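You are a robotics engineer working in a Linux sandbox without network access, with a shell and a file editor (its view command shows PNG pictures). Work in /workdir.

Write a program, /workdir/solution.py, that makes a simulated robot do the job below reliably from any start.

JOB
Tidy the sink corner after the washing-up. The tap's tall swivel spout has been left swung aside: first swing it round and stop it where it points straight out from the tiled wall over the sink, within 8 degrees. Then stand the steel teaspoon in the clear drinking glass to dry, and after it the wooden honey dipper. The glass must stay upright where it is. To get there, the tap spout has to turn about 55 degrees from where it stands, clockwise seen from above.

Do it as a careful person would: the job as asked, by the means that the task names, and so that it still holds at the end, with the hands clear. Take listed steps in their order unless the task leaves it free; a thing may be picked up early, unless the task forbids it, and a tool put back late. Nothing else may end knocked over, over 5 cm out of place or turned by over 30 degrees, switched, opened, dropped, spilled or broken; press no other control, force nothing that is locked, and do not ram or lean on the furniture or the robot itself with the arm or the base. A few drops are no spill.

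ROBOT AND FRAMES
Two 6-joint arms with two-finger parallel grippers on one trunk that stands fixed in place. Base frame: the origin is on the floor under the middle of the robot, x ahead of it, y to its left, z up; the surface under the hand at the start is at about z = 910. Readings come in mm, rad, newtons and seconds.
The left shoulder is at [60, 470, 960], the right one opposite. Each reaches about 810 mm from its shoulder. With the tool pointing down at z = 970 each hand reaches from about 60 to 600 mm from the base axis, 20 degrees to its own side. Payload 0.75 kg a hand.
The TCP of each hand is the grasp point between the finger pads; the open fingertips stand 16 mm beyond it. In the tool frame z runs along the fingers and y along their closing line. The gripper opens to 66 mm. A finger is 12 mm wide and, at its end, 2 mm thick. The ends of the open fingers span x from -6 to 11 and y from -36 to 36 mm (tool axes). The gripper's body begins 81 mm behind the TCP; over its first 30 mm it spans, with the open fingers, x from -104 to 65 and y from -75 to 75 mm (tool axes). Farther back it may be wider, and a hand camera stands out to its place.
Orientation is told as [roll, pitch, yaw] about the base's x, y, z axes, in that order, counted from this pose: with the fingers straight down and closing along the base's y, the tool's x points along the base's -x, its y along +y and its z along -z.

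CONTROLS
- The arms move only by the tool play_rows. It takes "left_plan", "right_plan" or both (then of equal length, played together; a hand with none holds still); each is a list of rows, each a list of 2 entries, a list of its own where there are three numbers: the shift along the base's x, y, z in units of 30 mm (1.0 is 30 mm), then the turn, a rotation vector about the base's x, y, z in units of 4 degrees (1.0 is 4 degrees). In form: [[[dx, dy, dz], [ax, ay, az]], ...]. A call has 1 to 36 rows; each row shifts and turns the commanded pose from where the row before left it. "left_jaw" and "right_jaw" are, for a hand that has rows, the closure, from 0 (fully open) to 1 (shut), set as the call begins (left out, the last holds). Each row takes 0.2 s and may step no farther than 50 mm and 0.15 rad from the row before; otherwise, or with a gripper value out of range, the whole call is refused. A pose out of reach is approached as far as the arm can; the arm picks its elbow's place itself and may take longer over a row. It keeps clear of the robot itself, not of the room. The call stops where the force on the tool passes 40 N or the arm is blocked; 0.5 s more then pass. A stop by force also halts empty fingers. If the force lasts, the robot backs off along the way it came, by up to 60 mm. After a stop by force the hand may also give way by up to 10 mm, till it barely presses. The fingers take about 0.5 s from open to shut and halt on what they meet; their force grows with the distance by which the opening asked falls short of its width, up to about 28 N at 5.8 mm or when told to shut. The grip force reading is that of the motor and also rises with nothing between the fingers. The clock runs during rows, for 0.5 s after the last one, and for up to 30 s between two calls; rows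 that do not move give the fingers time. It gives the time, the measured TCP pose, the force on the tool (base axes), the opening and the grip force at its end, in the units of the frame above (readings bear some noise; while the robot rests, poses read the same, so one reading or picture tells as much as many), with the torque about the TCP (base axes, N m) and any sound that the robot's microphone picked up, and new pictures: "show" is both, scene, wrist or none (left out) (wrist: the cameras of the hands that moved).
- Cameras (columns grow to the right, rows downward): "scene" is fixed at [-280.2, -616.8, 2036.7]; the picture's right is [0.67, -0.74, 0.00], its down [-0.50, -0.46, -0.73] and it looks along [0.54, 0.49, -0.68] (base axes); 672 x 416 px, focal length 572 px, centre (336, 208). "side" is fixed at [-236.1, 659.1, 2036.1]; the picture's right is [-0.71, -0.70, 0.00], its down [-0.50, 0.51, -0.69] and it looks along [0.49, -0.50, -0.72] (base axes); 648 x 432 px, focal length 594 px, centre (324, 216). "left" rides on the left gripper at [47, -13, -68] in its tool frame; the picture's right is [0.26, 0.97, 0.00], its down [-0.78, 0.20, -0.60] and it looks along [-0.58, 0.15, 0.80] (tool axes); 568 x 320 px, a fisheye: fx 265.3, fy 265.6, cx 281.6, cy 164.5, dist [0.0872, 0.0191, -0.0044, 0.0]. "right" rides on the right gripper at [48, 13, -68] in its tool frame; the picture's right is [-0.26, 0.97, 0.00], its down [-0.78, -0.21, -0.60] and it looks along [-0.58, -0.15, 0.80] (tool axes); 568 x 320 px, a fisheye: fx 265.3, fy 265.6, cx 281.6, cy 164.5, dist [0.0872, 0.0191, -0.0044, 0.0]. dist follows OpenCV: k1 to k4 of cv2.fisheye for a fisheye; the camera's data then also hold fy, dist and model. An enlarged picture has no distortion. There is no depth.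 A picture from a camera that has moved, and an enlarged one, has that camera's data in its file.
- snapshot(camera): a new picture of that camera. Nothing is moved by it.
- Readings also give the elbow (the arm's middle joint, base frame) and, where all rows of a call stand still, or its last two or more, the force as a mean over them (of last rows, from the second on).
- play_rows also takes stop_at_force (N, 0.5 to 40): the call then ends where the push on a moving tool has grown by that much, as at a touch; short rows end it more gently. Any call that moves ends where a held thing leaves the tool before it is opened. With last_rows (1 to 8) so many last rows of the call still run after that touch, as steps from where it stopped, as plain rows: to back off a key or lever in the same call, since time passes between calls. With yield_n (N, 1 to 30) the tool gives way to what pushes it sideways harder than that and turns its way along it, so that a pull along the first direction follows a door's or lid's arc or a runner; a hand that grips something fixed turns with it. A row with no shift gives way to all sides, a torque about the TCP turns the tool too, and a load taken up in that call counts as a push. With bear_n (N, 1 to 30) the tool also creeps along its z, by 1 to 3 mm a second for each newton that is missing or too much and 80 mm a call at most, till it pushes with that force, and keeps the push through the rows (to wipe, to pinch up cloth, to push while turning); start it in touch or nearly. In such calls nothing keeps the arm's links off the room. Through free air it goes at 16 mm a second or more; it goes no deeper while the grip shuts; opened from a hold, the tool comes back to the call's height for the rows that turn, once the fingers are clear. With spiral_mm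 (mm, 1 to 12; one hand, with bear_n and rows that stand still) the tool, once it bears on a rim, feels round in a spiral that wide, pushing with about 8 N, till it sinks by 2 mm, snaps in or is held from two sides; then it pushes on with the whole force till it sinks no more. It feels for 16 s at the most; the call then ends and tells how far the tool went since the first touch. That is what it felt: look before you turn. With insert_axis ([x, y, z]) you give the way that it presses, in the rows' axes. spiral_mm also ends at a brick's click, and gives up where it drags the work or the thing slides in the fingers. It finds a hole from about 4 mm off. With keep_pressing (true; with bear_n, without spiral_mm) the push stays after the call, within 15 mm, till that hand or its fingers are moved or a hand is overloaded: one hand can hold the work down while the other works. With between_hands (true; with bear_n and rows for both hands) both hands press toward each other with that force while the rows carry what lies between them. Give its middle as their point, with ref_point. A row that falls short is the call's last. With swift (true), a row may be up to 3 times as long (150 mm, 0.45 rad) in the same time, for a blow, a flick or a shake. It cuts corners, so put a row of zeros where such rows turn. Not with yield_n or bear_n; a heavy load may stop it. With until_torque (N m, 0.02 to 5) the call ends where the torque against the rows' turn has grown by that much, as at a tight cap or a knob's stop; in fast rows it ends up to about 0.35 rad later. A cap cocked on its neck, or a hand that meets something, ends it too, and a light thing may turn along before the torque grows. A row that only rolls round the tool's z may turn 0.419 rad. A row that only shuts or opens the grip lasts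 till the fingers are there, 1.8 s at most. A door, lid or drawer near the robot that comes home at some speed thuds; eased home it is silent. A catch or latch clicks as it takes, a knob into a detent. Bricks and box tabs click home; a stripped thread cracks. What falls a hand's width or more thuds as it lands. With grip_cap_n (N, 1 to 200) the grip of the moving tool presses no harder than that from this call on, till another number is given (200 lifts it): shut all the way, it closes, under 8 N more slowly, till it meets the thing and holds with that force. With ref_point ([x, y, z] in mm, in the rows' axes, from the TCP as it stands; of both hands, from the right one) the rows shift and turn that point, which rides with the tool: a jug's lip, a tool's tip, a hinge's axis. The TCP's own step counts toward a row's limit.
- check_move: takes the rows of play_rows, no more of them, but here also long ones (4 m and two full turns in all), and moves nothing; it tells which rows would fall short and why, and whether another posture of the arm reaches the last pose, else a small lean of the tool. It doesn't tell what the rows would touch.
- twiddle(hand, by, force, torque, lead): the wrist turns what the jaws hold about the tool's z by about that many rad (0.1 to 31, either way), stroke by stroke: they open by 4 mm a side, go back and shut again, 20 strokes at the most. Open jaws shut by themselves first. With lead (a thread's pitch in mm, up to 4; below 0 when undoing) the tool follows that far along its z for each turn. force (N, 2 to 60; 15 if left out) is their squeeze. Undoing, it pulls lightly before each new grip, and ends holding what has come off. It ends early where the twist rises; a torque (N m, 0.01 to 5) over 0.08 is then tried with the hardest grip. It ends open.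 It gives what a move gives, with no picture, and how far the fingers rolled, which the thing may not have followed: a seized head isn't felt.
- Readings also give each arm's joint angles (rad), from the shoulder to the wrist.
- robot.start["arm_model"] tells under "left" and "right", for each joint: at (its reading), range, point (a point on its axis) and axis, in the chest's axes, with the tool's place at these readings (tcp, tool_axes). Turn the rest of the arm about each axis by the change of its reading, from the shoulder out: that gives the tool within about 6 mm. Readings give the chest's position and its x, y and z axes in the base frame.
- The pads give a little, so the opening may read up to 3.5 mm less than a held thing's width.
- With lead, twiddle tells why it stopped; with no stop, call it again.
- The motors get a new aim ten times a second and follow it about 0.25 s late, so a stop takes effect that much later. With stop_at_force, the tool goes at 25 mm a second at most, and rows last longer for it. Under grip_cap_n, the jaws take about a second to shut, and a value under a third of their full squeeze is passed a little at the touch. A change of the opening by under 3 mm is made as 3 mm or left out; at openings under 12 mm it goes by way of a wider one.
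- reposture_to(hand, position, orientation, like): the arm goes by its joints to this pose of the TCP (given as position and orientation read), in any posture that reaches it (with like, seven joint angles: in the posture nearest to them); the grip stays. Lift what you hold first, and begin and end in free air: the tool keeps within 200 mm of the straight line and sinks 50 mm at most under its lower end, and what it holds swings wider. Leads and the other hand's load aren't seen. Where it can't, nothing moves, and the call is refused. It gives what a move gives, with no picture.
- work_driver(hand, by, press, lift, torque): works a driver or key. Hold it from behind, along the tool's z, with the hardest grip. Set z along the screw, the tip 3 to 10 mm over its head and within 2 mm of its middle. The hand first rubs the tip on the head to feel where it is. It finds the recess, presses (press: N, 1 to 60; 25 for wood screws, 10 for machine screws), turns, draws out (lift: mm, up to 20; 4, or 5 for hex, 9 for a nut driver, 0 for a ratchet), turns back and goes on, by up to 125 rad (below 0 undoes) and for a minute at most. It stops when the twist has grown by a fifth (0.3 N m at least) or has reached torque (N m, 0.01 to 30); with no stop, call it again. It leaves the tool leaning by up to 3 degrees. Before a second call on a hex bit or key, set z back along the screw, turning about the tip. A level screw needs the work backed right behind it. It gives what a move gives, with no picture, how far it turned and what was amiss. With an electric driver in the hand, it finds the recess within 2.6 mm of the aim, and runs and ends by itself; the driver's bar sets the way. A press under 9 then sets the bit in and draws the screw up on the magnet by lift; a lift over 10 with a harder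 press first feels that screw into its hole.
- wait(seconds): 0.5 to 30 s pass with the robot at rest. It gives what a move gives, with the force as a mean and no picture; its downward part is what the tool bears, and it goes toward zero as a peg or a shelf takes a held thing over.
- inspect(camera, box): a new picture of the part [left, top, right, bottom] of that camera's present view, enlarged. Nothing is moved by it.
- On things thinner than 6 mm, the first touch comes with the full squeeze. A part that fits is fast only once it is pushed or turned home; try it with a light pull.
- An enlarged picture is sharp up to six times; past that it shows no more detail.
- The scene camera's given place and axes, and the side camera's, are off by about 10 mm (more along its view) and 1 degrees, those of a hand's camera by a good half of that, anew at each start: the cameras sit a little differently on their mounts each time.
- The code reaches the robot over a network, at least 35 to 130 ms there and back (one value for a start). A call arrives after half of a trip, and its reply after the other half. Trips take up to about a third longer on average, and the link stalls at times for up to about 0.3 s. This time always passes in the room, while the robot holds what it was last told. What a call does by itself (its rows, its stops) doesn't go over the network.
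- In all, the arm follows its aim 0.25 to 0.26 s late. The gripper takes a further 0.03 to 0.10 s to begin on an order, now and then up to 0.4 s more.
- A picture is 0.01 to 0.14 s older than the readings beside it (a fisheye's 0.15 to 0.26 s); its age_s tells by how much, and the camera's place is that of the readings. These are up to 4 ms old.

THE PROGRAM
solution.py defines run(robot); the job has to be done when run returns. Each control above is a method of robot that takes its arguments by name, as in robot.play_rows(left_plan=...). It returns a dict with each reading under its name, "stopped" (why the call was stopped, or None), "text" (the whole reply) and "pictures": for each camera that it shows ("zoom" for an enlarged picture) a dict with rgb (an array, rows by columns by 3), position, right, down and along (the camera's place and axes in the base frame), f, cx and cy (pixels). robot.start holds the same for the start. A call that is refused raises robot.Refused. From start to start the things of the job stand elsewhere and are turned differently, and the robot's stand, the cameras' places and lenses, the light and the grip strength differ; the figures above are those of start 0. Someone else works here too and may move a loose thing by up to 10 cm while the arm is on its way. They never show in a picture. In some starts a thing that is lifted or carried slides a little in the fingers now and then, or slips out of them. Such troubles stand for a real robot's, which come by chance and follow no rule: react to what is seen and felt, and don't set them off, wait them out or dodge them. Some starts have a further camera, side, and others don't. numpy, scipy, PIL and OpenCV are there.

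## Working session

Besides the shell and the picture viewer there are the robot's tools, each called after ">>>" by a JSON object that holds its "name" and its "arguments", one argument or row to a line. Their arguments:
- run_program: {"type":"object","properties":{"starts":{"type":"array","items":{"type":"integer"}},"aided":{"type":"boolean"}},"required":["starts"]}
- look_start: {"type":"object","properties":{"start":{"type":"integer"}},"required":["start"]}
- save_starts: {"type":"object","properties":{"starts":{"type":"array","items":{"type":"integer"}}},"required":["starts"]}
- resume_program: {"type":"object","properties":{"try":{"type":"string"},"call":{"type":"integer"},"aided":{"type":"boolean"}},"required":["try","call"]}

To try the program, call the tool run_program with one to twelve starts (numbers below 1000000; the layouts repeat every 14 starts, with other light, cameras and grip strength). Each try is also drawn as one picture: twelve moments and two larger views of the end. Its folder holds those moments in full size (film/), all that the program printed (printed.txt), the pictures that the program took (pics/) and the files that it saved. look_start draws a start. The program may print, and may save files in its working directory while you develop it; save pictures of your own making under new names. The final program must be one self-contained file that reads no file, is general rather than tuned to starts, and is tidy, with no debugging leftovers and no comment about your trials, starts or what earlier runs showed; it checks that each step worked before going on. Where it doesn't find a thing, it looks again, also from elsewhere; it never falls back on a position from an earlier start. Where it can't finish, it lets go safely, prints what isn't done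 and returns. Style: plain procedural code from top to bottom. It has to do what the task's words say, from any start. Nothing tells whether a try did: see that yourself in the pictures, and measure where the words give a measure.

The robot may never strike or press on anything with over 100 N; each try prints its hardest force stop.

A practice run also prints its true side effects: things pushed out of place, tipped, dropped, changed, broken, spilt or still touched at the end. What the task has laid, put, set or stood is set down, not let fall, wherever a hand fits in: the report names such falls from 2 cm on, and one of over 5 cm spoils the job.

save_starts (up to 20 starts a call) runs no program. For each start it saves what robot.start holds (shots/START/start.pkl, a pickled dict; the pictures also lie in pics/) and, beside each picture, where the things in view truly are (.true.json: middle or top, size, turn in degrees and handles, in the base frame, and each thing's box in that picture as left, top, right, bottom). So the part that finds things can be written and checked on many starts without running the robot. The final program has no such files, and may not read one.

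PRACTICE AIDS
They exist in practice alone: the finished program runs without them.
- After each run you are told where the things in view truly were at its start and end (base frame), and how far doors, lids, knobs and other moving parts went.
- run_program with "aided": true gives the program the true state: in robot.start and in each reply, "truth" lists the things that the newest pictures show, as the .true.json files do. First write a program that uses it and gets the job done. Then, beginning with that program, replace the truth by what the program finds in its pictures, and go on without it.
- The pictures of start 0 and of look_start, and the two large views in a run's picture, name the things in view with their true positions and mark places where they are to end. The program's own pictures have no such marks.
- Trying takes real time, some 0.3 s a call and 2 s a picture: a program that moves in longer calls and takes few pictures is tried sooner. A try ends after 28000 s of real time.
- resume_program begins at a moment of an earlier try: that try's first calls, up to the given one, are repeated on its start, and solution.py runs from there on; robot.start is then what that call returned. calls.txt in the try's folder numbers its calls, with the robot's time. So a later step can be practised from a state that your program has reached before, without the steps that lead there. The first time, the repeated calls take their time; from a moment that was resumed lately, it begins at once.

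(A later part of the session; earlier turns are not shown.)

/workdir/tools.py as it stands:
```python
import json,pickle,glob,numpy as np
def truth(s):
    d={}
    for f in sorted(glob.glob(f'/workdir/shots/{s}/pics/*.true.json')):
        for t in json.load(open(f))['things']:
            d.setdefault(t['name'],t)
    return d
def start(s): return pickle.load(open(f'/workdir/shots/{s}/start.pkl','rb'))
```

View /workdir/pics/sc0.png

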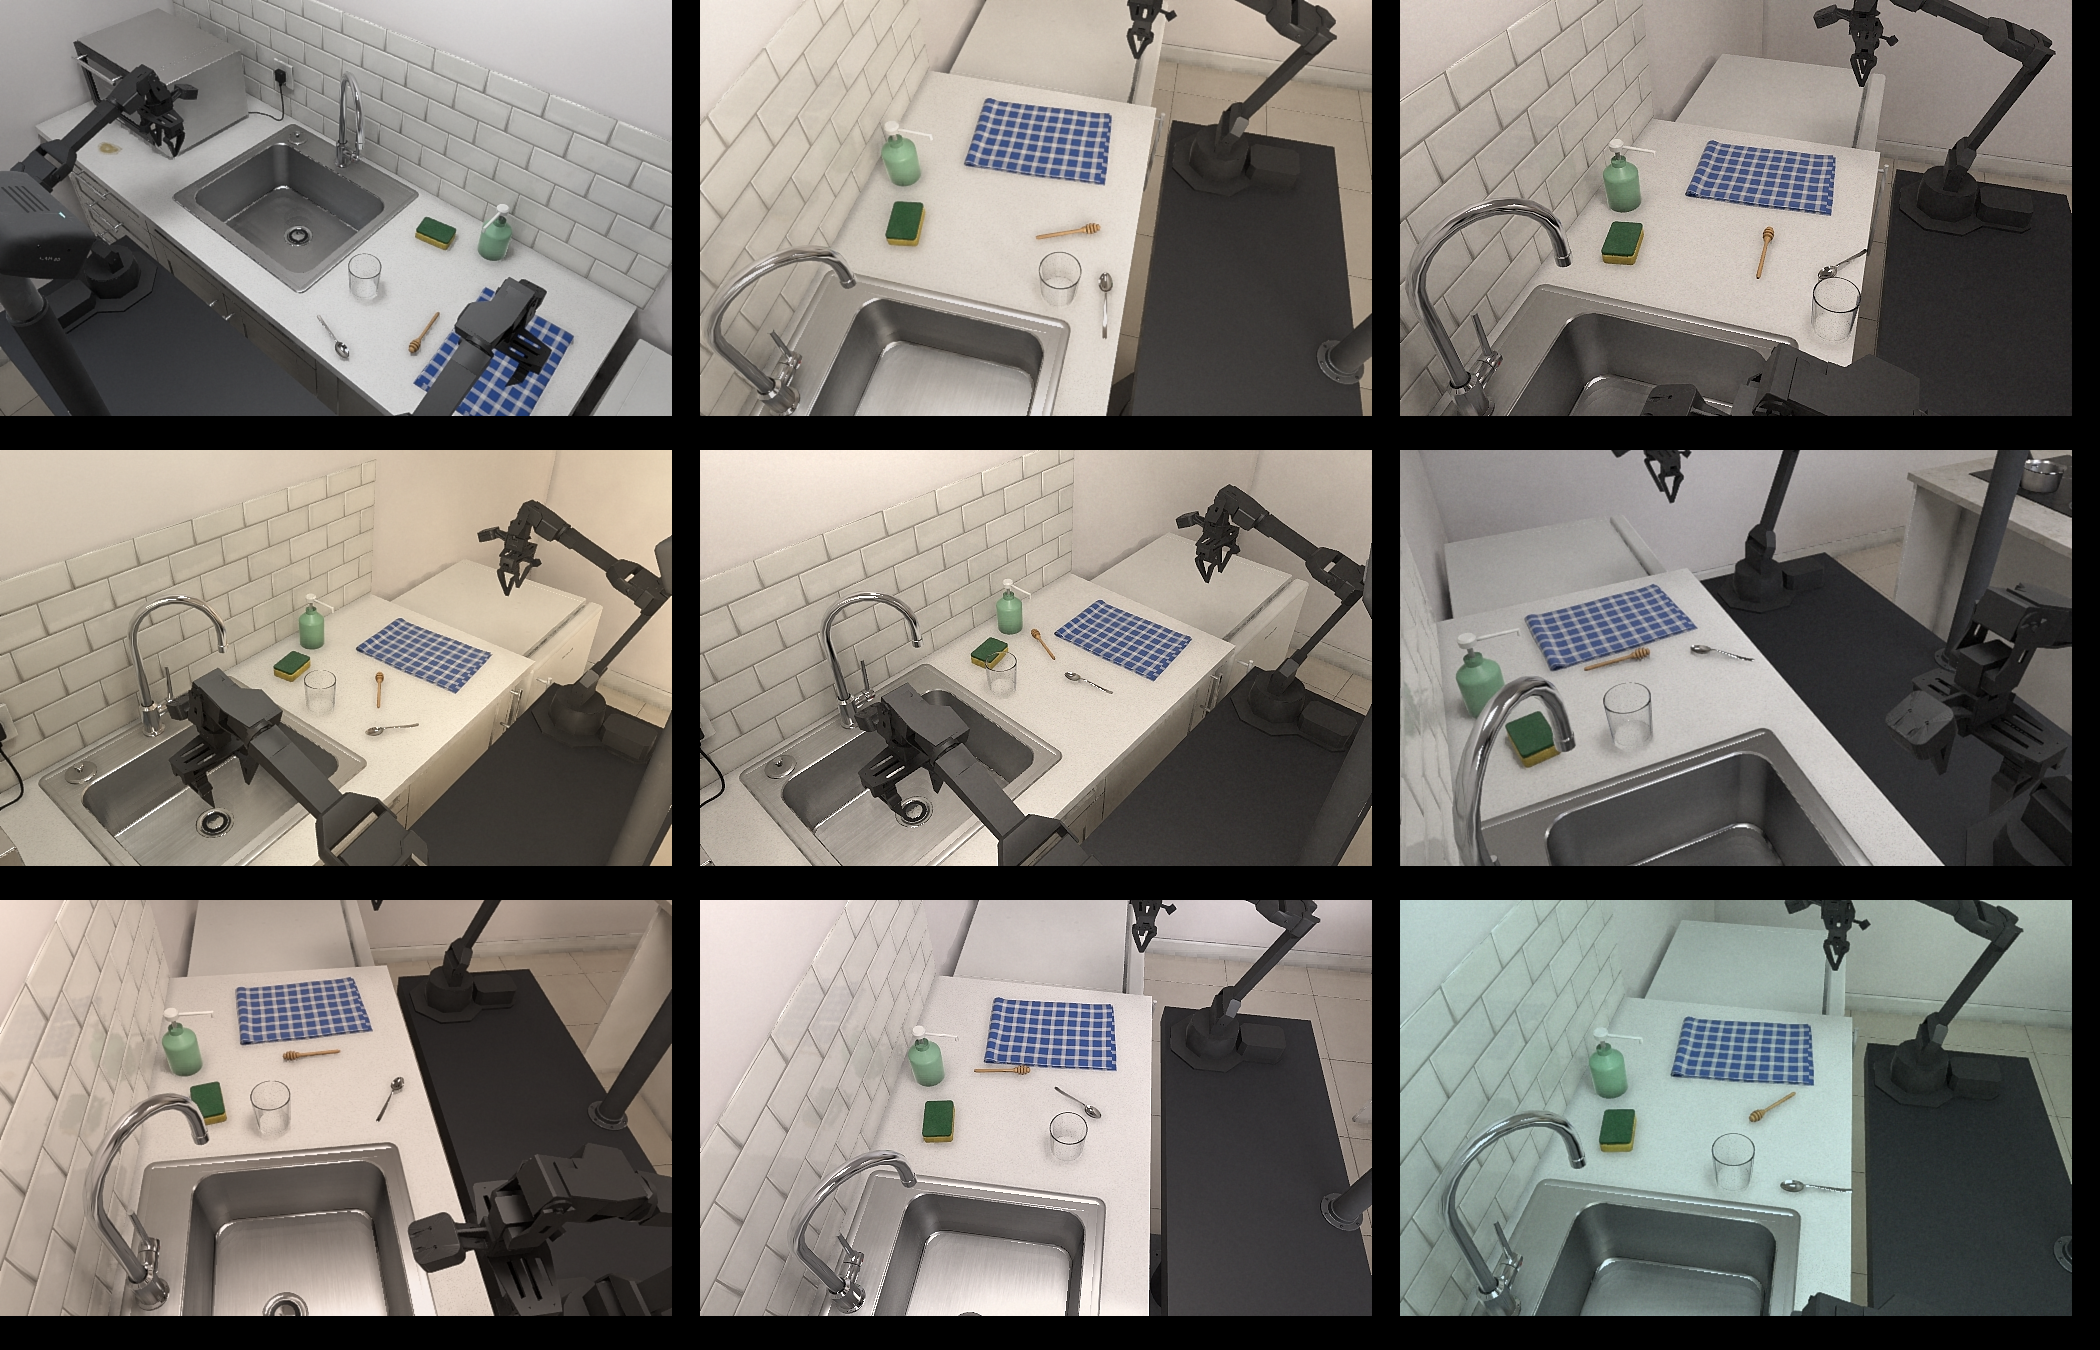

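View /workdir/pics/sc1.png

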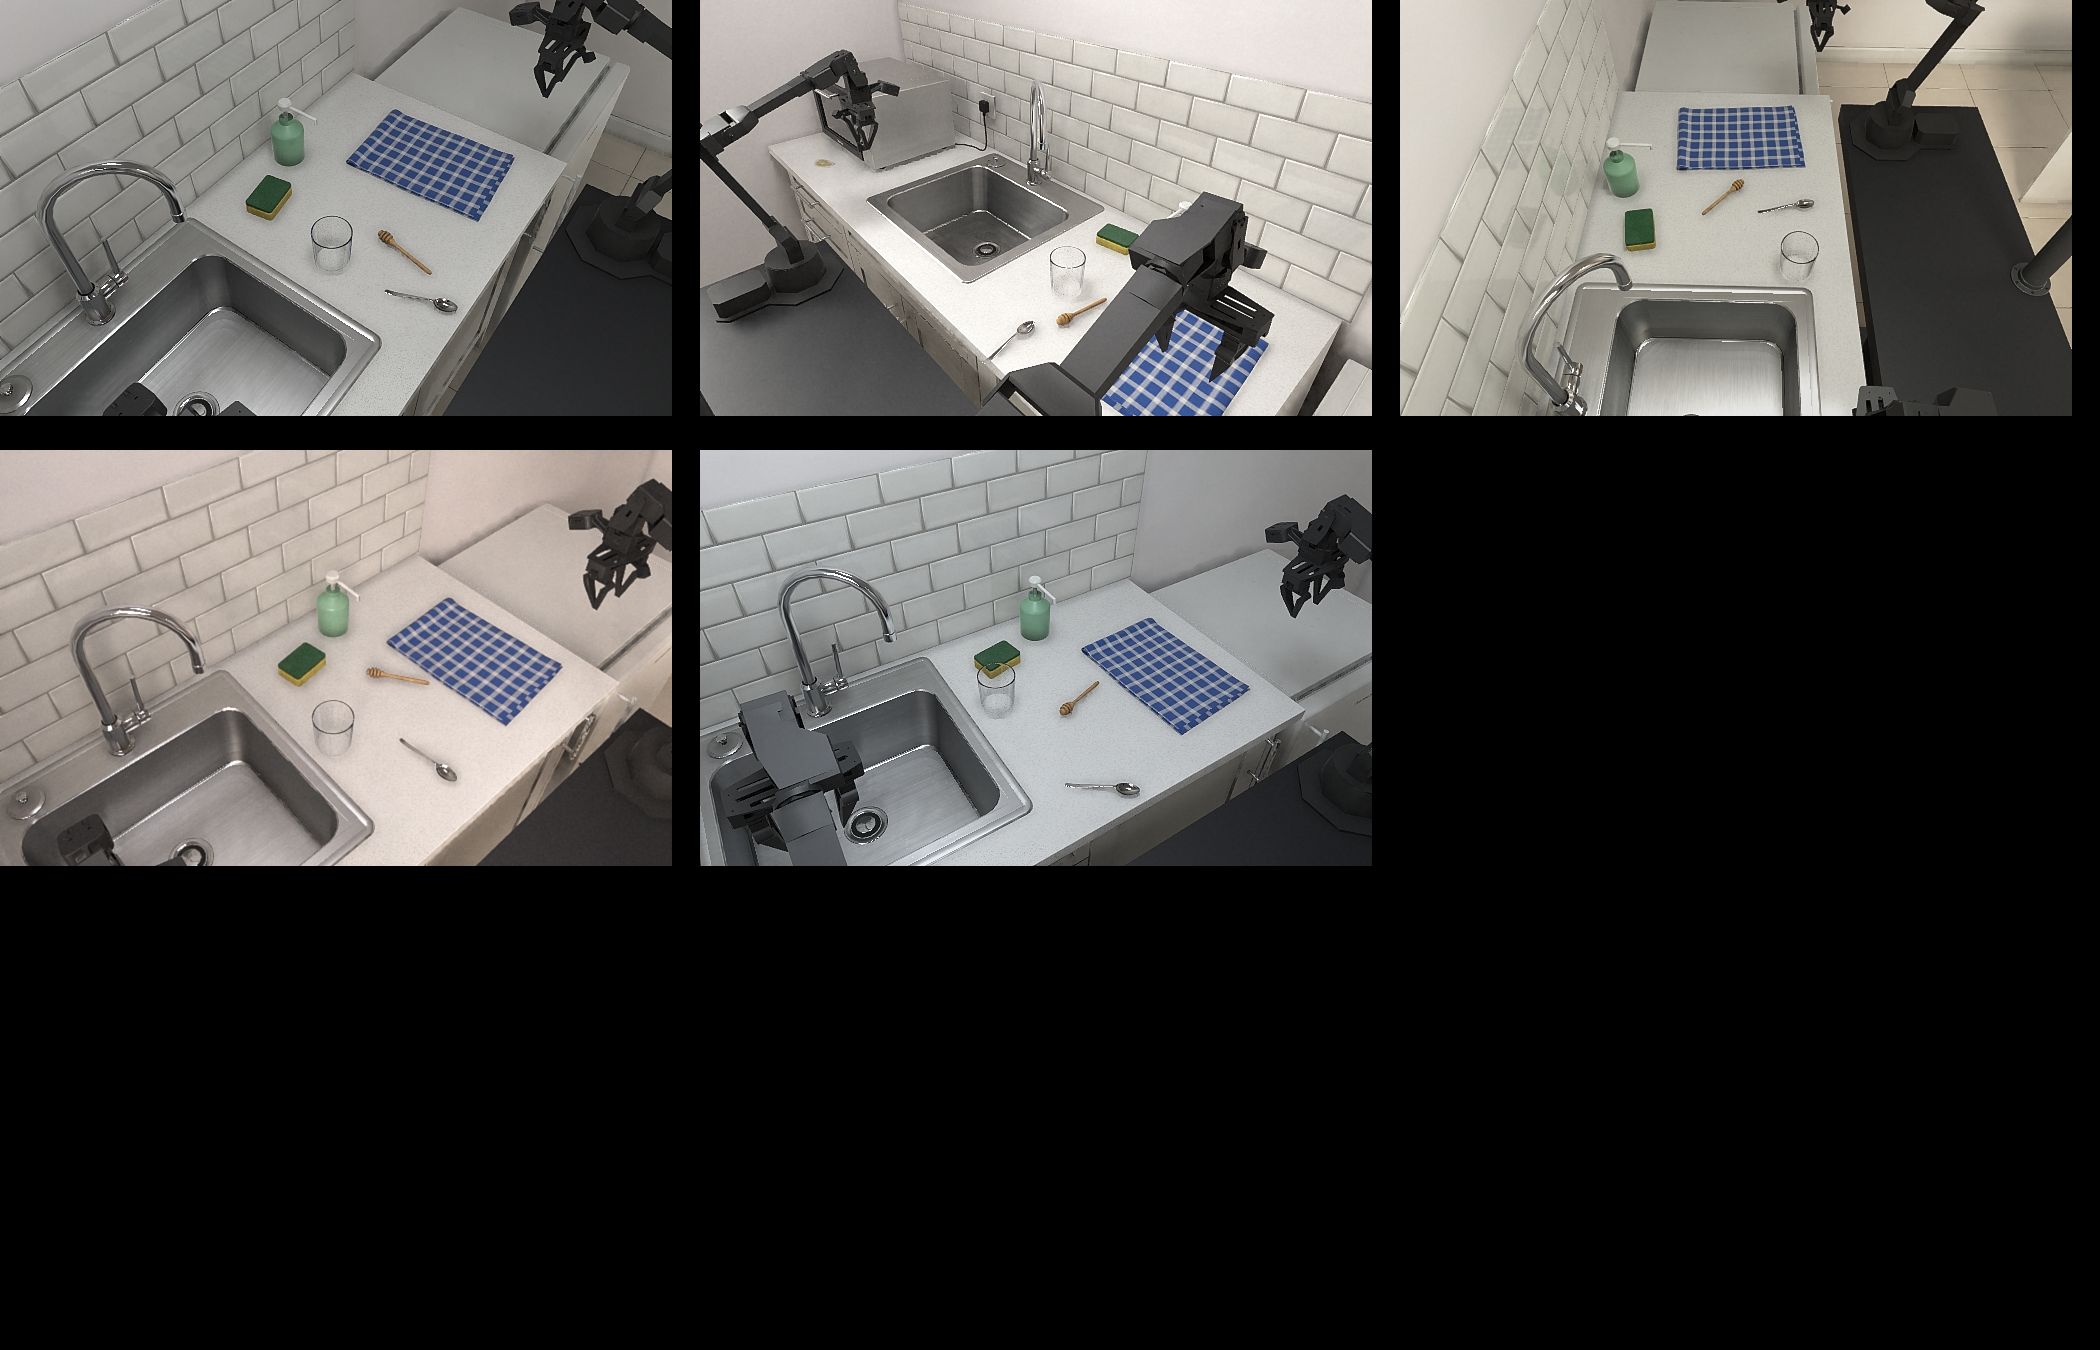

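>>> {"name": "save_starts", "arguments": {
  "starts": [14,15,16,17,18,19,20,21,22,23,24,25,26,27,28,29,30,31,32,33]
}}

```text
shots/14: start.pkl, pics/000_scene.true.json, pics/000_right.true.json, pics/000_left.true.json, pics/000_side.true.json
shots/15: start.pkl, pics/000_scene.true.json, pics/000_right.true.json, pics/000_left.true.json, pics/000_side.true.json
shots/16: start.pkl, pics/000_scene.true.json, pics/000_right.true.json, pics/000_left.true.json, pics/000_side.true.json
shots/17: start.pkl, pics/000_scene.true.json, pics/000_right.true.json, pics/000_left.true.json, pics/000_side.true.json
shots/18: start.pkl, pics/000_scene.true.json, pics/000_right.true.json, pics/000_left.true.json, pics/000_side.true.json
shots/19: start.pkl, pics/000_scene.true.json, pics/000_right.true.json, pics/000_left.true.json, pics/000_side.true.json
shots/20: start.pkl, pics/000_scene.true.json, pics/000_right.true.json, pics/000_left.true.json, pics/000_side.true.json
shots/21: start.pkl, pics/000_scene.true.json, pics/000_right.true.json, pics/000_left.true.json, pics/000_side.true.json
shots/22: start.pkl, pics/000_scene.true.json, pics/000_right.true.json, pics/000_left.true.json, pics/000_side.true.json
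shots/23: start.pkl, pics/000_scene.true.json, pics/000_right.true.json, pics/000_left.true.json, pics/000_side.true.json
shots/24: start.pkl, pics/000_scene.true.json, pics/000_right.true.json, pics/000_left.true.json, pics/000_side.true.json
shots/25: start.pkl, pics/000_scene.true.json, pics/000_right.true.json, pics/000_left.true.json, pics/000_side.true.json
shots/26: start.pkl, pics/000_scene.true.json, pics/000_right.true.json, pics/000_left.true.json, pics/000_side.true.json
shots/27: start.pkl, pics/000_scene.true.json, pics/000_right.true.json, pics/000_left.true.json, pics/000_side.true.json
shots/28: start.pkl, pics/000_scene.true.json, pics/000_right.true.json, pics/000_left.true.json, pics/000_side.true.json
shots/29: start.pkl, pics/000_scene.true.json, pics/000_right.true.json, pics/000_left.true.json, pics/000_side.true.json
shots/30: start.pkl, pics/000_scene.true.json, pics/000_right.true.json, pics/000_left.true.json, pics/000_side.true.json
shots/31: start.pkl, pics/000_scene.true.json, pics/000_right.true.json, pics/000_left.true.json, pics/000_side.true.json
shots/32: start.pkl, pics/000_scene.true.json, pics/000_right.true.json, pics/000_left.true.json, pics/000_side.true.json
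shots/33: start.pkl, pics/000_scene.true.json, pics/000_right.true.json, pics/000_left.true.json, pics/000_side.true.json
```

```bash
cd /workdir; python3 -c "
from tools import *
from PIL import Image
W=Image.new('RGB',(660*3,440*5))
for s in range(14):
    p=start(s)['pictures']
    if 'side' in p: W.paste(Image.fromarray(p['side']['rgb']),(660*(s%3),440*(s//3)))
W.save(f'pics/side.png')
"
```

```text
(no output)
```

View /workdir/pics/side.png

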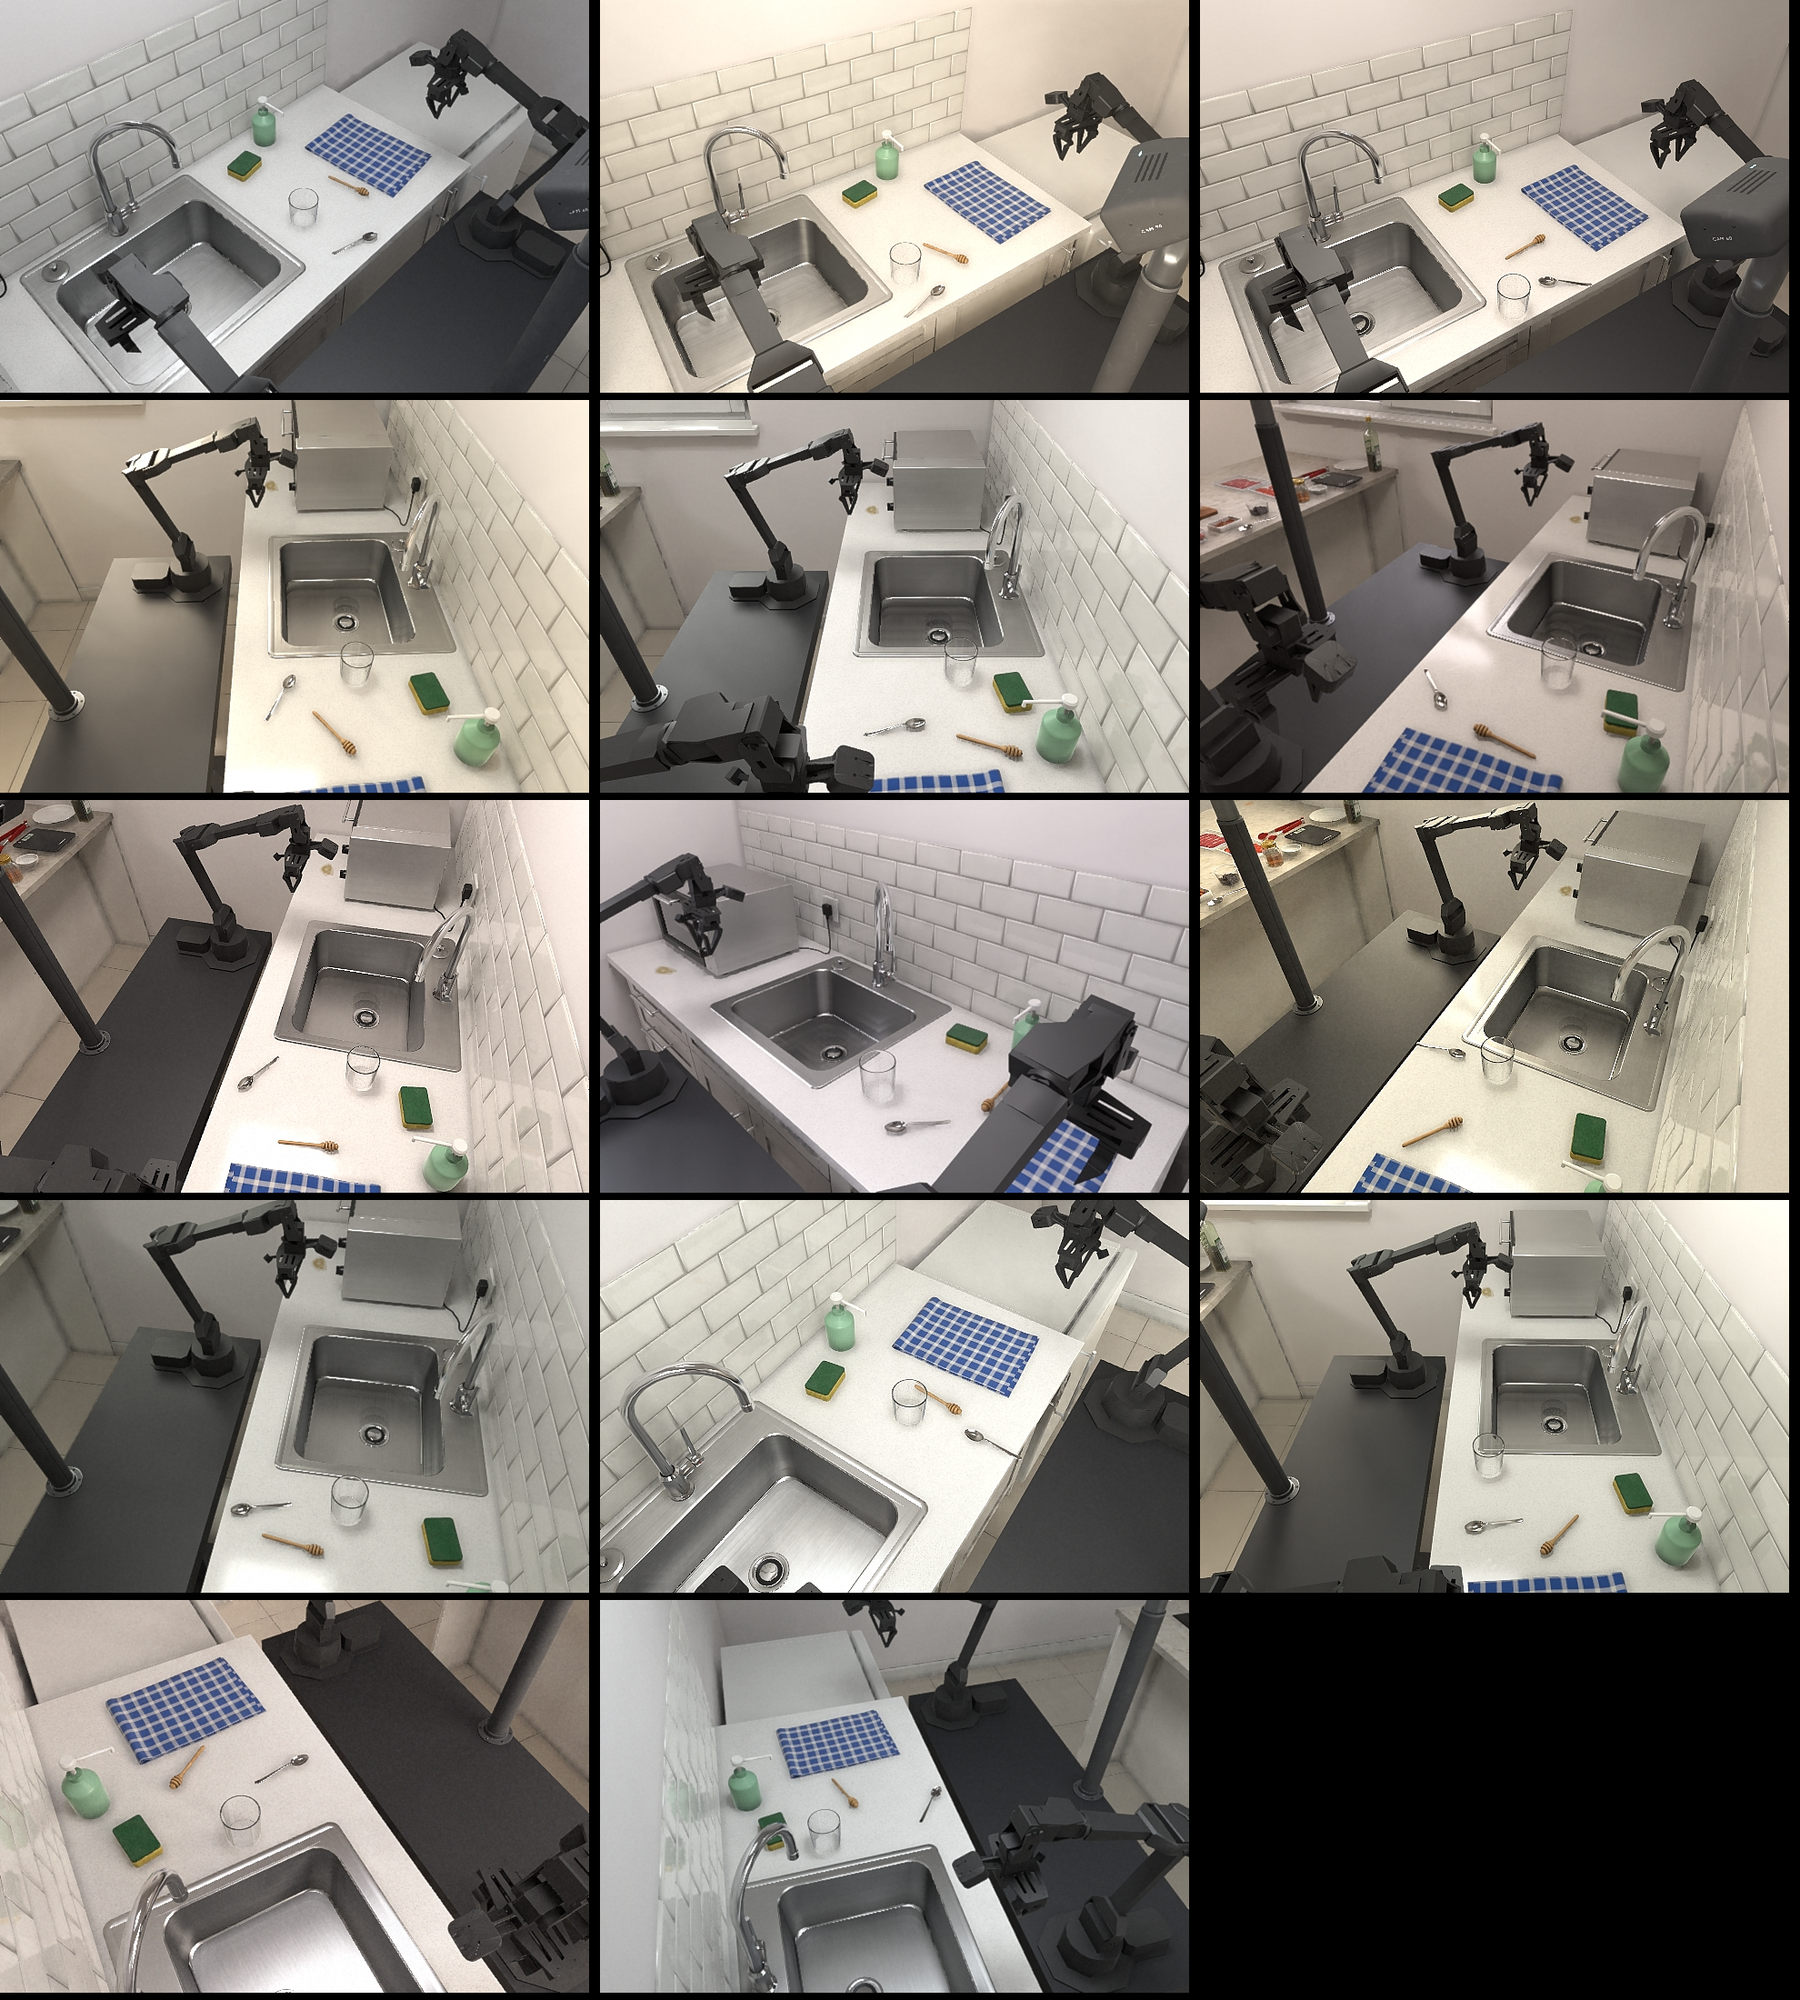

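```bash
cd /workdir; python3 -c "
from tools import *
np.set_printoptions(precision=2,suppress=True,linewidth=200)
for s in range(34):
    d=truth(s); st=start(s); P=st['pictures']
    print(s, d['tap spout']['pivot'],d['tap spout']['now'], d['teaspoon']['centre'],d['teaspoon']['yaw'],d['tumbler']['centre'],d['honey dipper']['centre'], P['scene']['position'],P['scene']['f'], P['side']['position'] if 'side' in P else None,P['side']['f'], P['right']['f'],P['right']['cx'],P['right']['position'], P['right']['along'])
"
python3 -c "
from tools import *
from PIL import Image
W=Image.new('RGB',(572*4,324*4))
for i,s in enumerate([0,1,2,5,8,9,12,13]):
    p=start(s)['pictures']
    W.paste(Image.fromarray(p['right']['rgb']),(572*(2*(i%2)),324*(i//2)))
    W.paste(Image.fromarray(p['left']['rgb']),(572*(2*(i%2)+1),324*(i//2)))
W.save(f'pics/wr.png')
"
```

```text
0 [778.0, 295.0, 1002.0] 55.0 [283.0, -112.0, 917.0] -109.0 [438.0, -77.0, 956.0] [435.0, -266.0, 922.0] [-280.2 -616.8 2036.7] 571.5 [-236.1  659.1 2036.1] 593.5 265.3 281.6 [ 253.9 -458.1 1225.8] [ 0.57 -0.16 -0.81]
1 [778.0, 345.0, 1002.0] 55.0 [264.0, 28.0, 917.0] -81.0 [358.0, 22.0, 956.0] [368.0, -120.0, 922.0] [ 295.3  533.3 1890.5] 554.2 [-417.6  582.  1943. ] 593.5 265.3 281.6 [ 252.6 -456.2 1225.7] [ 0.57 -0.15 -0.81]
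2 [778.0, 345.0, 1002.0] 55.0 [269.0, -125.0, 917.0] 54.0 [271.0, 40.0, 956.0] [428.0, -113.0, 922.0] [ 265.4  709.5 1717.8] 571.5 [-401.1  559.7 1970.8] 593.5 265.3 281.6 [ 254.4 -456.9 1225.8] [ 0.57 -0.16 -0.81]
3 [778.0, 345.0, 1002.0] 55.0 [349.0, -45.0, 917.0] 60.0 [537.0, 11.0, 956.0] [469.0, -142.0, 922.0] [-257.7  829.9 1834.5] 571.5 [ 361.7 -621.8 1828.8] 471.7 265.3 281.6 [ 254.  -456.8 1225.9] [ 0.57 -0.15 -0.81]
4 [778.0, 345.0, 1002.0] 55.0 [433.0, -148.0, 917.0] 12.0 [590.0, 12.0, 956.0] [632.0, -191.0, 922.0] [-247.2  762.5 1903.5] 571.5 [ 446.  -745.5 1719.5] 479.6 265.3 281.6 [ 254.3 -458.  1225.9] [ 0.57 -0.15 -0.8 ]
5 [778.0, 345.0, 1002.0] 55.0 [307.0, -153.0, 917.0] -40.0 [548.0, -1.0, 956.0] [512.0, -223.0, 922.0] [ 696.5  735.9 1623.3] 571.5 [ 715.3 -725.9 1623.8] 461.3 265.3 281.6 [ 252.9 -458.2 1226.4] [ 0.57 -0.15 -0.8 ]
6 [778.0, 345.0, 1002.0] 55.0 [314.0, -37.0, 917.0] -123.0 [569.0, 3.0, 956.0] [474.0, -196.0, 922.0] [ 511.4  693.6 1741.5] 499.7 [ 523.3 -566.6 1860.7] 458.4 265.3 281.6 [ 254.6 -457.9 1225.6] [ 0.57 -0.16 -0.81]
7 [778.0, 345.0, 1002.0] 55.0 [402.0, -160.0, 917.0] 145.0 [414.0, -29.0, 956.0] [593.0, -228.0, 922.0] [ 408.4  545.1 1901.1] 512.9 [-108.4 -596.4 1603.4] 493.9 265.3 281.6 [ 252.2 -457.  1225.8] [ 0.57 -0.15 -0.81]
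8 [778.0, 295.0, 1002.0] 55.0 [294.0, -25.0, 917.0] 6.0 [455.0, -24.0, 956.0] [399.0, -233.0, 922.0] [ 347.7  655.1 1795.8] 571.5 [ 711.1 -605.4 1767.7] 463.0 265.3 281.6 [ 254.1 -456.1 1225.7] [ 0.57 -0.15 -0.81]
9 [778.0, 345.0, 1002.0] 55.0 [312.0, -31.0, 917.0] -163.0 [503.0, -9.0, 956.0] [395.0, -106.0, 922.0] [  83.   523.6 1837.6] 569.9 [ 461.  -529.9 1896.3] 524.0 265.3 281.6 [ 252.4 -458.  1225.9] [ 0.57 -0.15 -0.8 ]
10 [778.0, 345.0, 1002.0] 55.0 [282.0, -126.0, 917.0] 4.0 [484.0, -88.0, 956.0] [452.0, -167.0, 922.0] [-103.5 -617.9 1611.8] 460.4 [ 121.3  502.1 1870.1] 544.9 265.3 281.6 [ 253.7 -458.4 1226.2] [ 0.57 -0.15 -0.81]
11 [778.0, 345.0, 1002.0] 55.0 [369.0, -137.0, 917.0] -169.0 [352.0, 31.0, 956.0] [521.0, -162.0, 922.0] [ 460.8  587.1 1861.8] 502.3 [ 366.3 -645.7 1805. ] 462.3 265.3 281.6 [ 254.  -457.5 1225.7] [ 0.57 -0.15 -0.81]
12 [778.0, 345.0, 1002.0] 55.0 [362.0, -90.0, 917.0] -177.0 [507.0, 24.0, 956.0] [548.0, -193.0, 922.0] [   6.1  437.9 1851.9] 571.5 [ 661.5  544.6 1850.4] 568.2 265.3 281.6 [ 252.2 -458.3 1225.8] [ 0.57 -0.15 -0.8 ]
13 [778.0, 395.0, 1002.0] 55.0 [292.0, -1.0, 917.0] -129.0 [586.0, 61.0, 956.0] [508.0, -103.0, 922.0] [-179.3  438.7 1768.9] 555.6 [ 644.7  945.1 1994.7] 593.5 265.3 281.6 [ 252.  -457.7 1225.5] [ 0.57 -0.15 -0.81]
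14 [778.0, 295.0, 1002.0] 55.0 [283.0, -112.0, 917.0] -109.0 [438.0, -77.0, 956.0] [435.0, -266.0, 922.0] [-167.9 -537.1 1648.8] 470.5 [ 385.7  523.5 1900.5] 557.4 265.3 281.6 [ 254.5 -457.7 1225.9] [ 0.57 -0.15 -0.81]
15 [778.0, 345.0, 1002.0] 55.0 [264.0, 28.0, 917.0] -81.0 [358.0, 22.0, 956.0] [368.0, -120.0, 922.0] [ 624.4 -983.1 1903.6] 571.5 [ 200.3  712.7 1695.9] 547.1 265.3 281.6 [ 252.2 -458.3 1225.8] [ 0.57 -0.16 -0.81]
16 [778.0, 345.0, 1002.0] 55.0 [269.0, -125.0, 917.0] 54.0 [271.0, 40.0, 956.0] [428.0, -113.0, 922.0] [-225.7  637.1 2059.3] 571.5 [ 398.1  637.7 1808.7] 570.1 265.3 281.6 [ 254.6 -457.5 1225.8] [ 0.57 -0.15 -0.81]
17 [778.0, 345.0, 1002.0] 55.0 [349.0, -45.0, 917.0] 60.0 [537.0, 11.0, 956.0] [469.0, -142.0, 922.0] [ 140.5  575.  1816. ] 571.5 [ 465.1 -636.4 1816.4] 472.0 265.3 281.6 [ 252.5 -458.1 1225.8] [ 0.57 -0.16 -0.81]
18 [778.0, 345.0, 1002.0] 55.0 [433.0, -148.0, 917.0] 12.0 [590.0, 12.0, 956.0] [632.0, -191.0, 922.0] [ 629.4  670.  1789.8] 571.5 [ 575.4 -678.2 1790.7] 418.4 265.3 281.6 [ 252.4 -457.9 1225.8] [ 0.57 -0.15 -0.81]
19 [778.0, 345.0, 1002.0] 55.0 [307.0, -153.0, 917.0] -40.0 [548.0, -1.0, 956.0] [512.0, -223.0, 922.0] [ 705.2 -500.1 1864.7] 429.2 [ 546.1  569.7 1863.6] 483.0 265.3 281.6 [ 253.4 -458.1 1226.1] [ 0.57 -0.15 -0.81]
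20 [778.0, 345.0, 1002.0] 55.0 [314.0, -37.0, 917.0] -123.0 [569.0, 3.0, 956.0] [474.0, -196.0, 922.0] [ 169.7  514.1 1879. ] 571.5 [ 704.5 -710.  1639. ] 480.3 265.3 281.6 [ 253.4 -458.2 1225.9] [ 0.57 -0.16 -0.81]
21 [778.0, 345.0, 1002.0] 55.0 [402.0, -160.0, 917.0] 145.0 [414.0, -29.0, 956.0] [593.0, -228.0, 922.0] [ 357.8 -547.4 1894. ] 430.4 [ 293.8  538.2 1893.5] 593.5 265.3 281.6 [ 257.3 -457.6 1221.8] [ 0.57 -0.15 -0.81]
22 [778.0, 295.0, 1002.0] 55.0 [294.0, -25.0, 917.0] 6.0 [455.0, -24.0, 956.0] [399.0, -233.0, 922.0] [ 502.5 -586.3 1851.2] 418.4 [ 530.7  583.7 1851.1] 545.4 265.3 281.6 [ 252.9 -456.8 1225.9] [ 0.57 -0.15 -0.81]
23 [778.0, 345.0, 1002.0] 55.0 [312.0, -31.0, 917.0] -163.0 [503.0, -9.0, 956.0] [395.0, -106.0, 922.0] [ 282.6  539.  1884.3] 571.5 [ 542.3 -779.  1607.5] 472.6 265.3 281.6 [ 253.3 -456.8 1225.5] [ 0.57 -0.15 -0.81]
24 [778.0, 345.0, 1002.0] 55.0 [282.0, -126.0, 917.0] 4.0 [484.0, -88.0, 956.0] [452.0, -167.0, 922.0] [-137.3  688.1 2074.3] 571.5 [ 304.9 -682.8 1761.4] 492.0 265.3 281.6 [ 254.5 -457.  1226. ] [ 0.57 -0.15 -0.81]
25 [778.0, 345.0, 1002.0] 55.0 [369.0, -137.0, 917.0] -169.0 [352.0, 31.0, 956.0] [521.0, -162.0, 922.0] [  95.1  608.2 1766.3] 458.9 [ 480.3 -679.7 1767.8] 459.9 265.3 281.6 [ 252.2 -456.7 1225.4] [ 0.57 -0.15 -0.81]
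26 [778.0, 345.0, 1002.0] 55.0 [362.0, -90.0, 917.0] -177.0 [507.0, 24.0, 956.0] [548.0, -193.0, 922.0] [ 589.8  534.  1879.8] 449.3 [ -12.7  367.6 1880.8] 546.5 265.3 281.6 [ 252.2 -457.9 1226. ] [ 0.57 -0.15 -0.81]
27 [778.0, 395.0, 1002.0] 55.0 [292.0, -1.0, 917.0] -129.0 [586.0, 61.0, 956.0] [508.0, -103.0, 922.0] [ -77.6  404.7 1869.1] 571.5 [ 631.6  731.1 1692.8] 593.5 265.3 281.6 [ 252.7 -456.5 1225.6] [ 0.57 -0.15 -0.81]
28 [778.0, 295.0, 1002.0] 55.0 [283.0, -112.0, 917.0] -109.0 [438.0, -77.0, 956.0] [435.0, -266.0, 922.0] [ -92.6 -462.7 1783.6] 442.1 [ 134.6  611.8 1783.6] 571.3 265.3 281.6 [ 253.5 -458.7 1225.6] [ 0.57 -0.15 -0.81]
29 [778.0, 345.0, 1002.0] 55.0 [264.0, 28.0, 917.0] -81.0 [358.0, 22.0, 956.0] [368.0, -120.0, 922.0] [ 177.7  505.2 1887.7] 569.6 [ 365.5 -887.5 2049.9] 593.5 265.3 281.6 [ 251.8 -457.9 1226. ] [ 0.57 -0.15 -0.81]
30 [778.0, 345.0, 1002.0] 55.0 [269.0, -125.0, 917.0] 54.0 [271.0, 40.0, 956.0] [428.0, -113.0, 922.0] [ 672.  -702.5 1659.7] 470.3 [ 166.8  533.7 1863.5] 543.3 265.3 281.6 [ 254.6 -457.  1225.9] [ 0.57 -0.15 -0.81]
31 [778.0, 345.0, 1002.0] 55.0 [349.0, -45.0, 917.0] 60.0 [537.0, 11.0, 956.0] [469.0, -142.0, 922.0] [ 170.8  576.  1827.4] 571.5 [ 436.6 -625.6 1827.8] 470.8 265.3 281.6 [ 253.7 -456.2 1225.8] [ 0.57 -0.16 -0.81]
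32 [778.0, 345.0, 1002.0] 55.0 [433.0, -148.0, 917.0] 12.0 [590.0, 12.0, 956.0] [632.0, -191.0, 922.0] [ 348.9 -660.  1807.3] 474.5 [ 591.8  677.9 1789.9] 593.5 265.3 281.6 [ 254.5 -457.6 1225.8] [ 0.57 -0.15 -0.8 ]
33 [778.0, 345.0, 1002.0] 55.0 [307.0, -153.0, 917.0] -40.0 [548.0, -1.0, 956.0] [512.0, -223.0, 922.0] [-121.  -589.1 1625.5] 457.5 [ 360.3  772.7 1652.7] 593.5 265.3 281.6 [ 253.9 -456.2 1226.1] [ 0.57 -0.15 -0.81]
```

View /workdir/pics/wr.png

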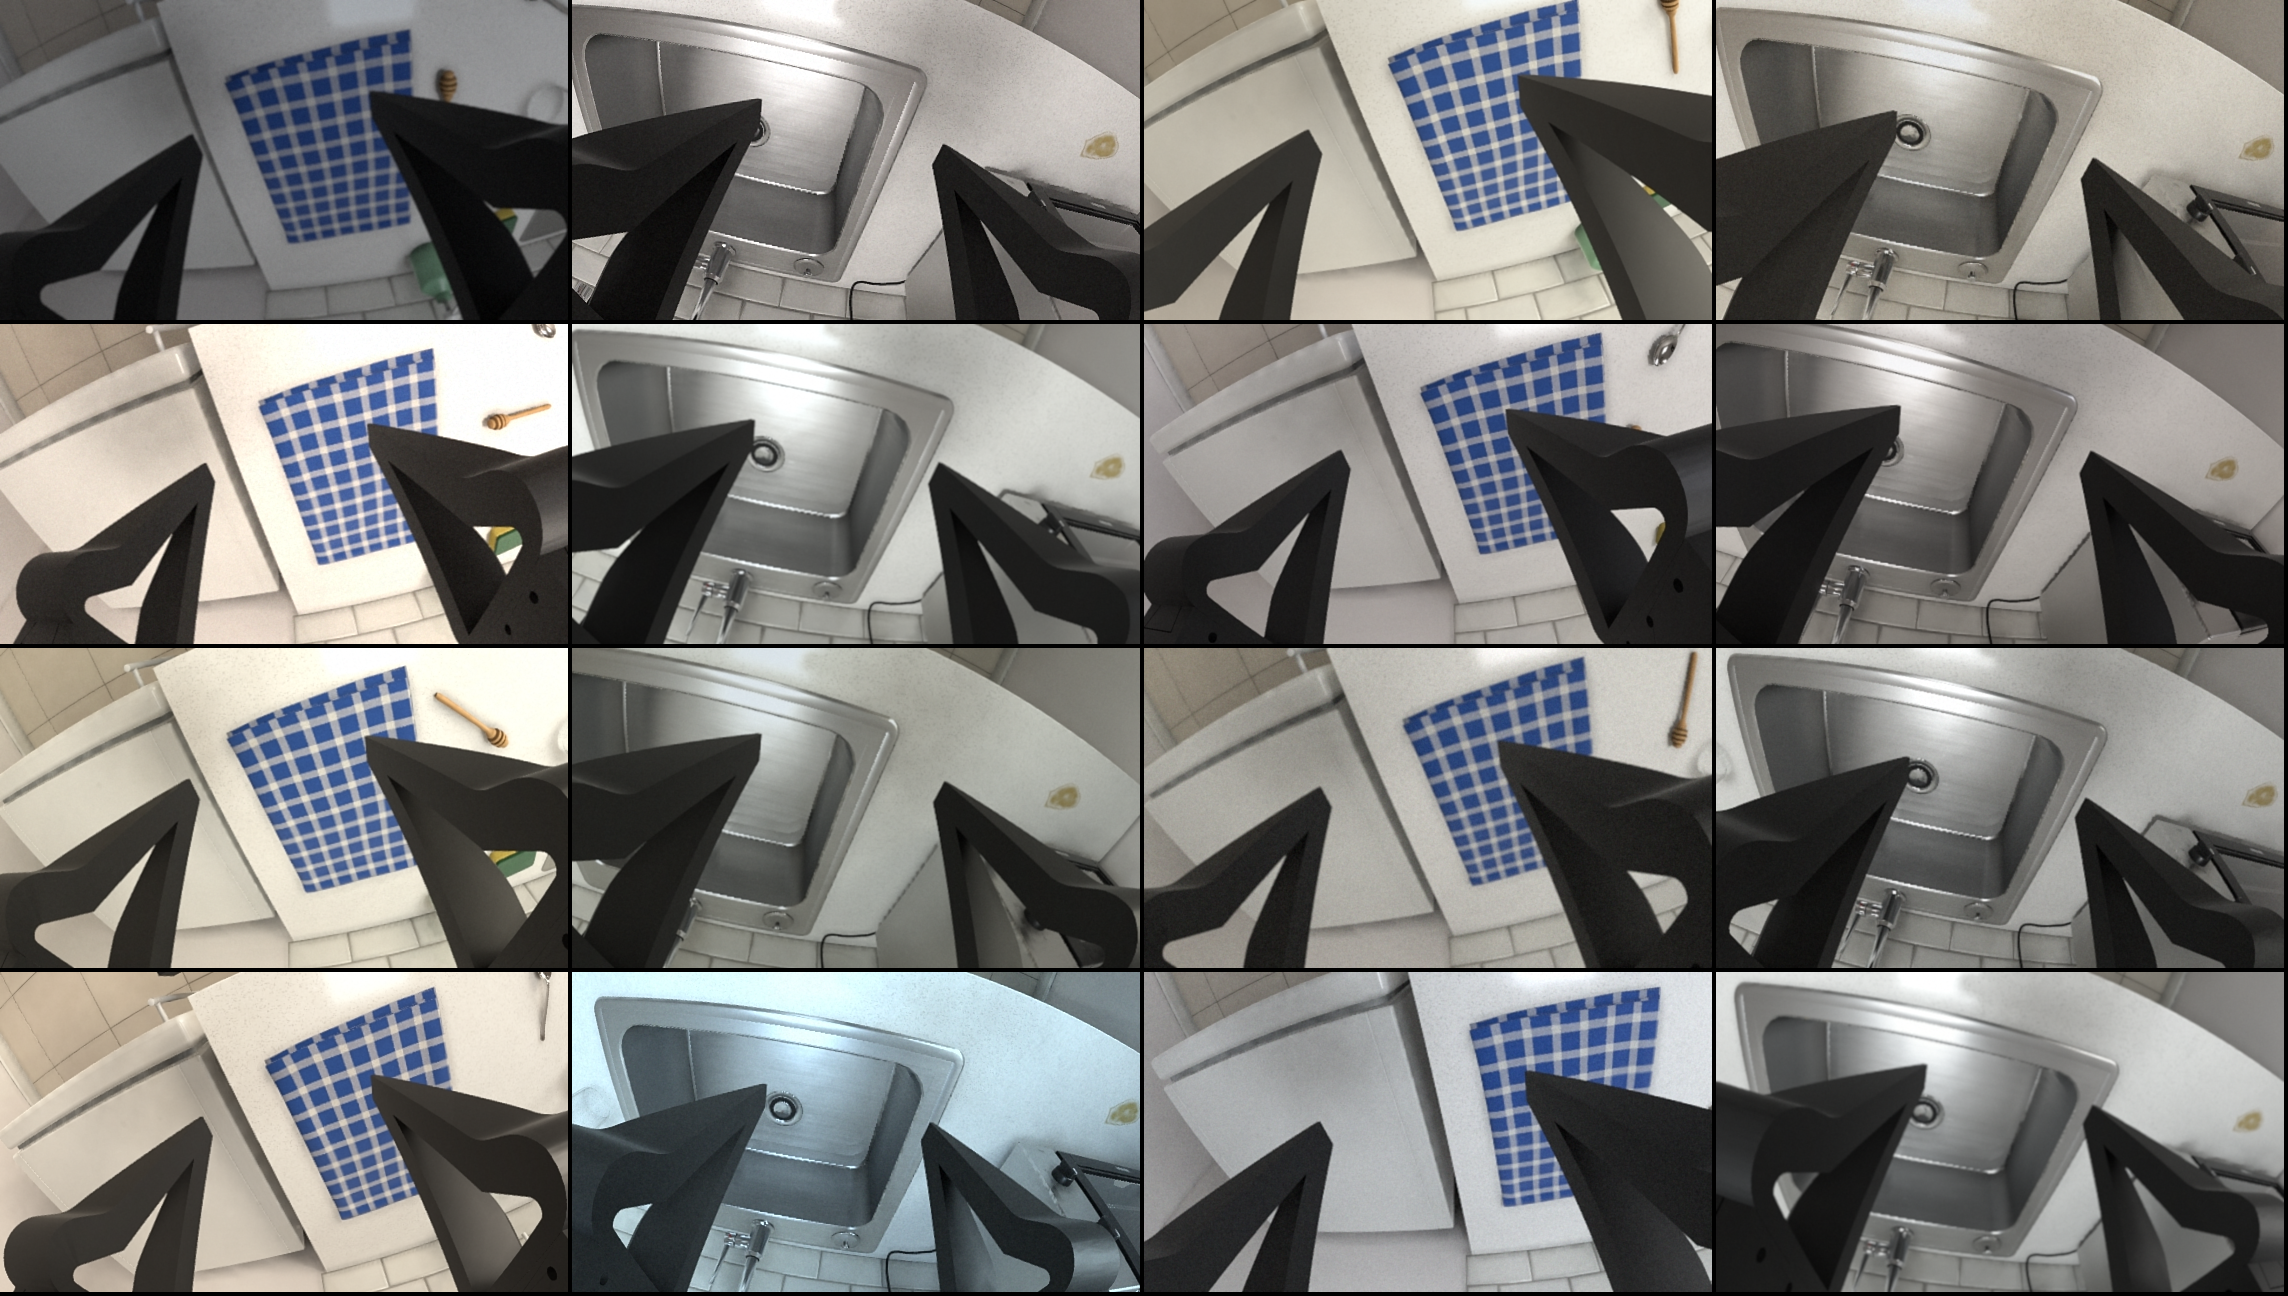

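```bash
cd /workdir; cat > solution.py <<'E'
import numpy as np, pickle, os
def proj(c,p):
    d=np.array(p,float)-c['position']
    return np.array([c['cx']+c['f']*d@c['right']/(d@c['along']), c['cy']+c['f']*d@c['down']/(d@c['along'])])
def run(robot):
    print(os.getcwd(), [a for a in dir(robot) if not a.startswith('_')])
    T={t['name']:t for t in robot.start['truth']} if isinstance(robot.start['truth'],list) else robot.start['truth']
    print(robot.start['truth'])
    out=[]
    for cam in ['scene','side']:
        c=robot.start['pictures'][cam]
        for p,h in [([360,0,930],80),([760,280,1150],130),([300,-470,1230],90),([300,470,1230],90)]:
            u,v=proj(c,p)
            H,W=c['rgb'].shape[:2]
            box=[int(max(0,u-h)),int(max(0,v-h)),int(min(W,u+h)),int(min(H,v+h))]
            if box[2]-box[0]<20 or box[3]-box[1]<20: continue
            r=robot.inspect(camera=cam,box=box)
            z=r['pictures']['zoom']
            print(cam,box,{k:(v if k!='rgb' else v.shape) for k,v in z.items()}, list(r))
    r=robot.inspect(camera='right',box=[100,0,468,320])
    z=r['pictures']['zoom'];print({k:(v if k!='rgb' else v.shape) for k,v in z.items()})
    r=robot.inspect(camera='right',box=[0,0,568,320])
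    z=r['pictures']['zoom'];print({k:(v if k!='rgb' else v.shape) for k,v in z.items()})
    r=robot.check_move(right_plan=[[[3,8,-3],[0,0,0]],[[10,8,-3],[0,0,0]]])
    print(r)
    r=robot.play_rows(right_plan=[[[0,1,0],[0,0,0]]]*5,right_jaw=0.5,show='wrist')
    print({k:v for k,v in r.items() if k!='pictures'})
E
```

```text
(no output)
```

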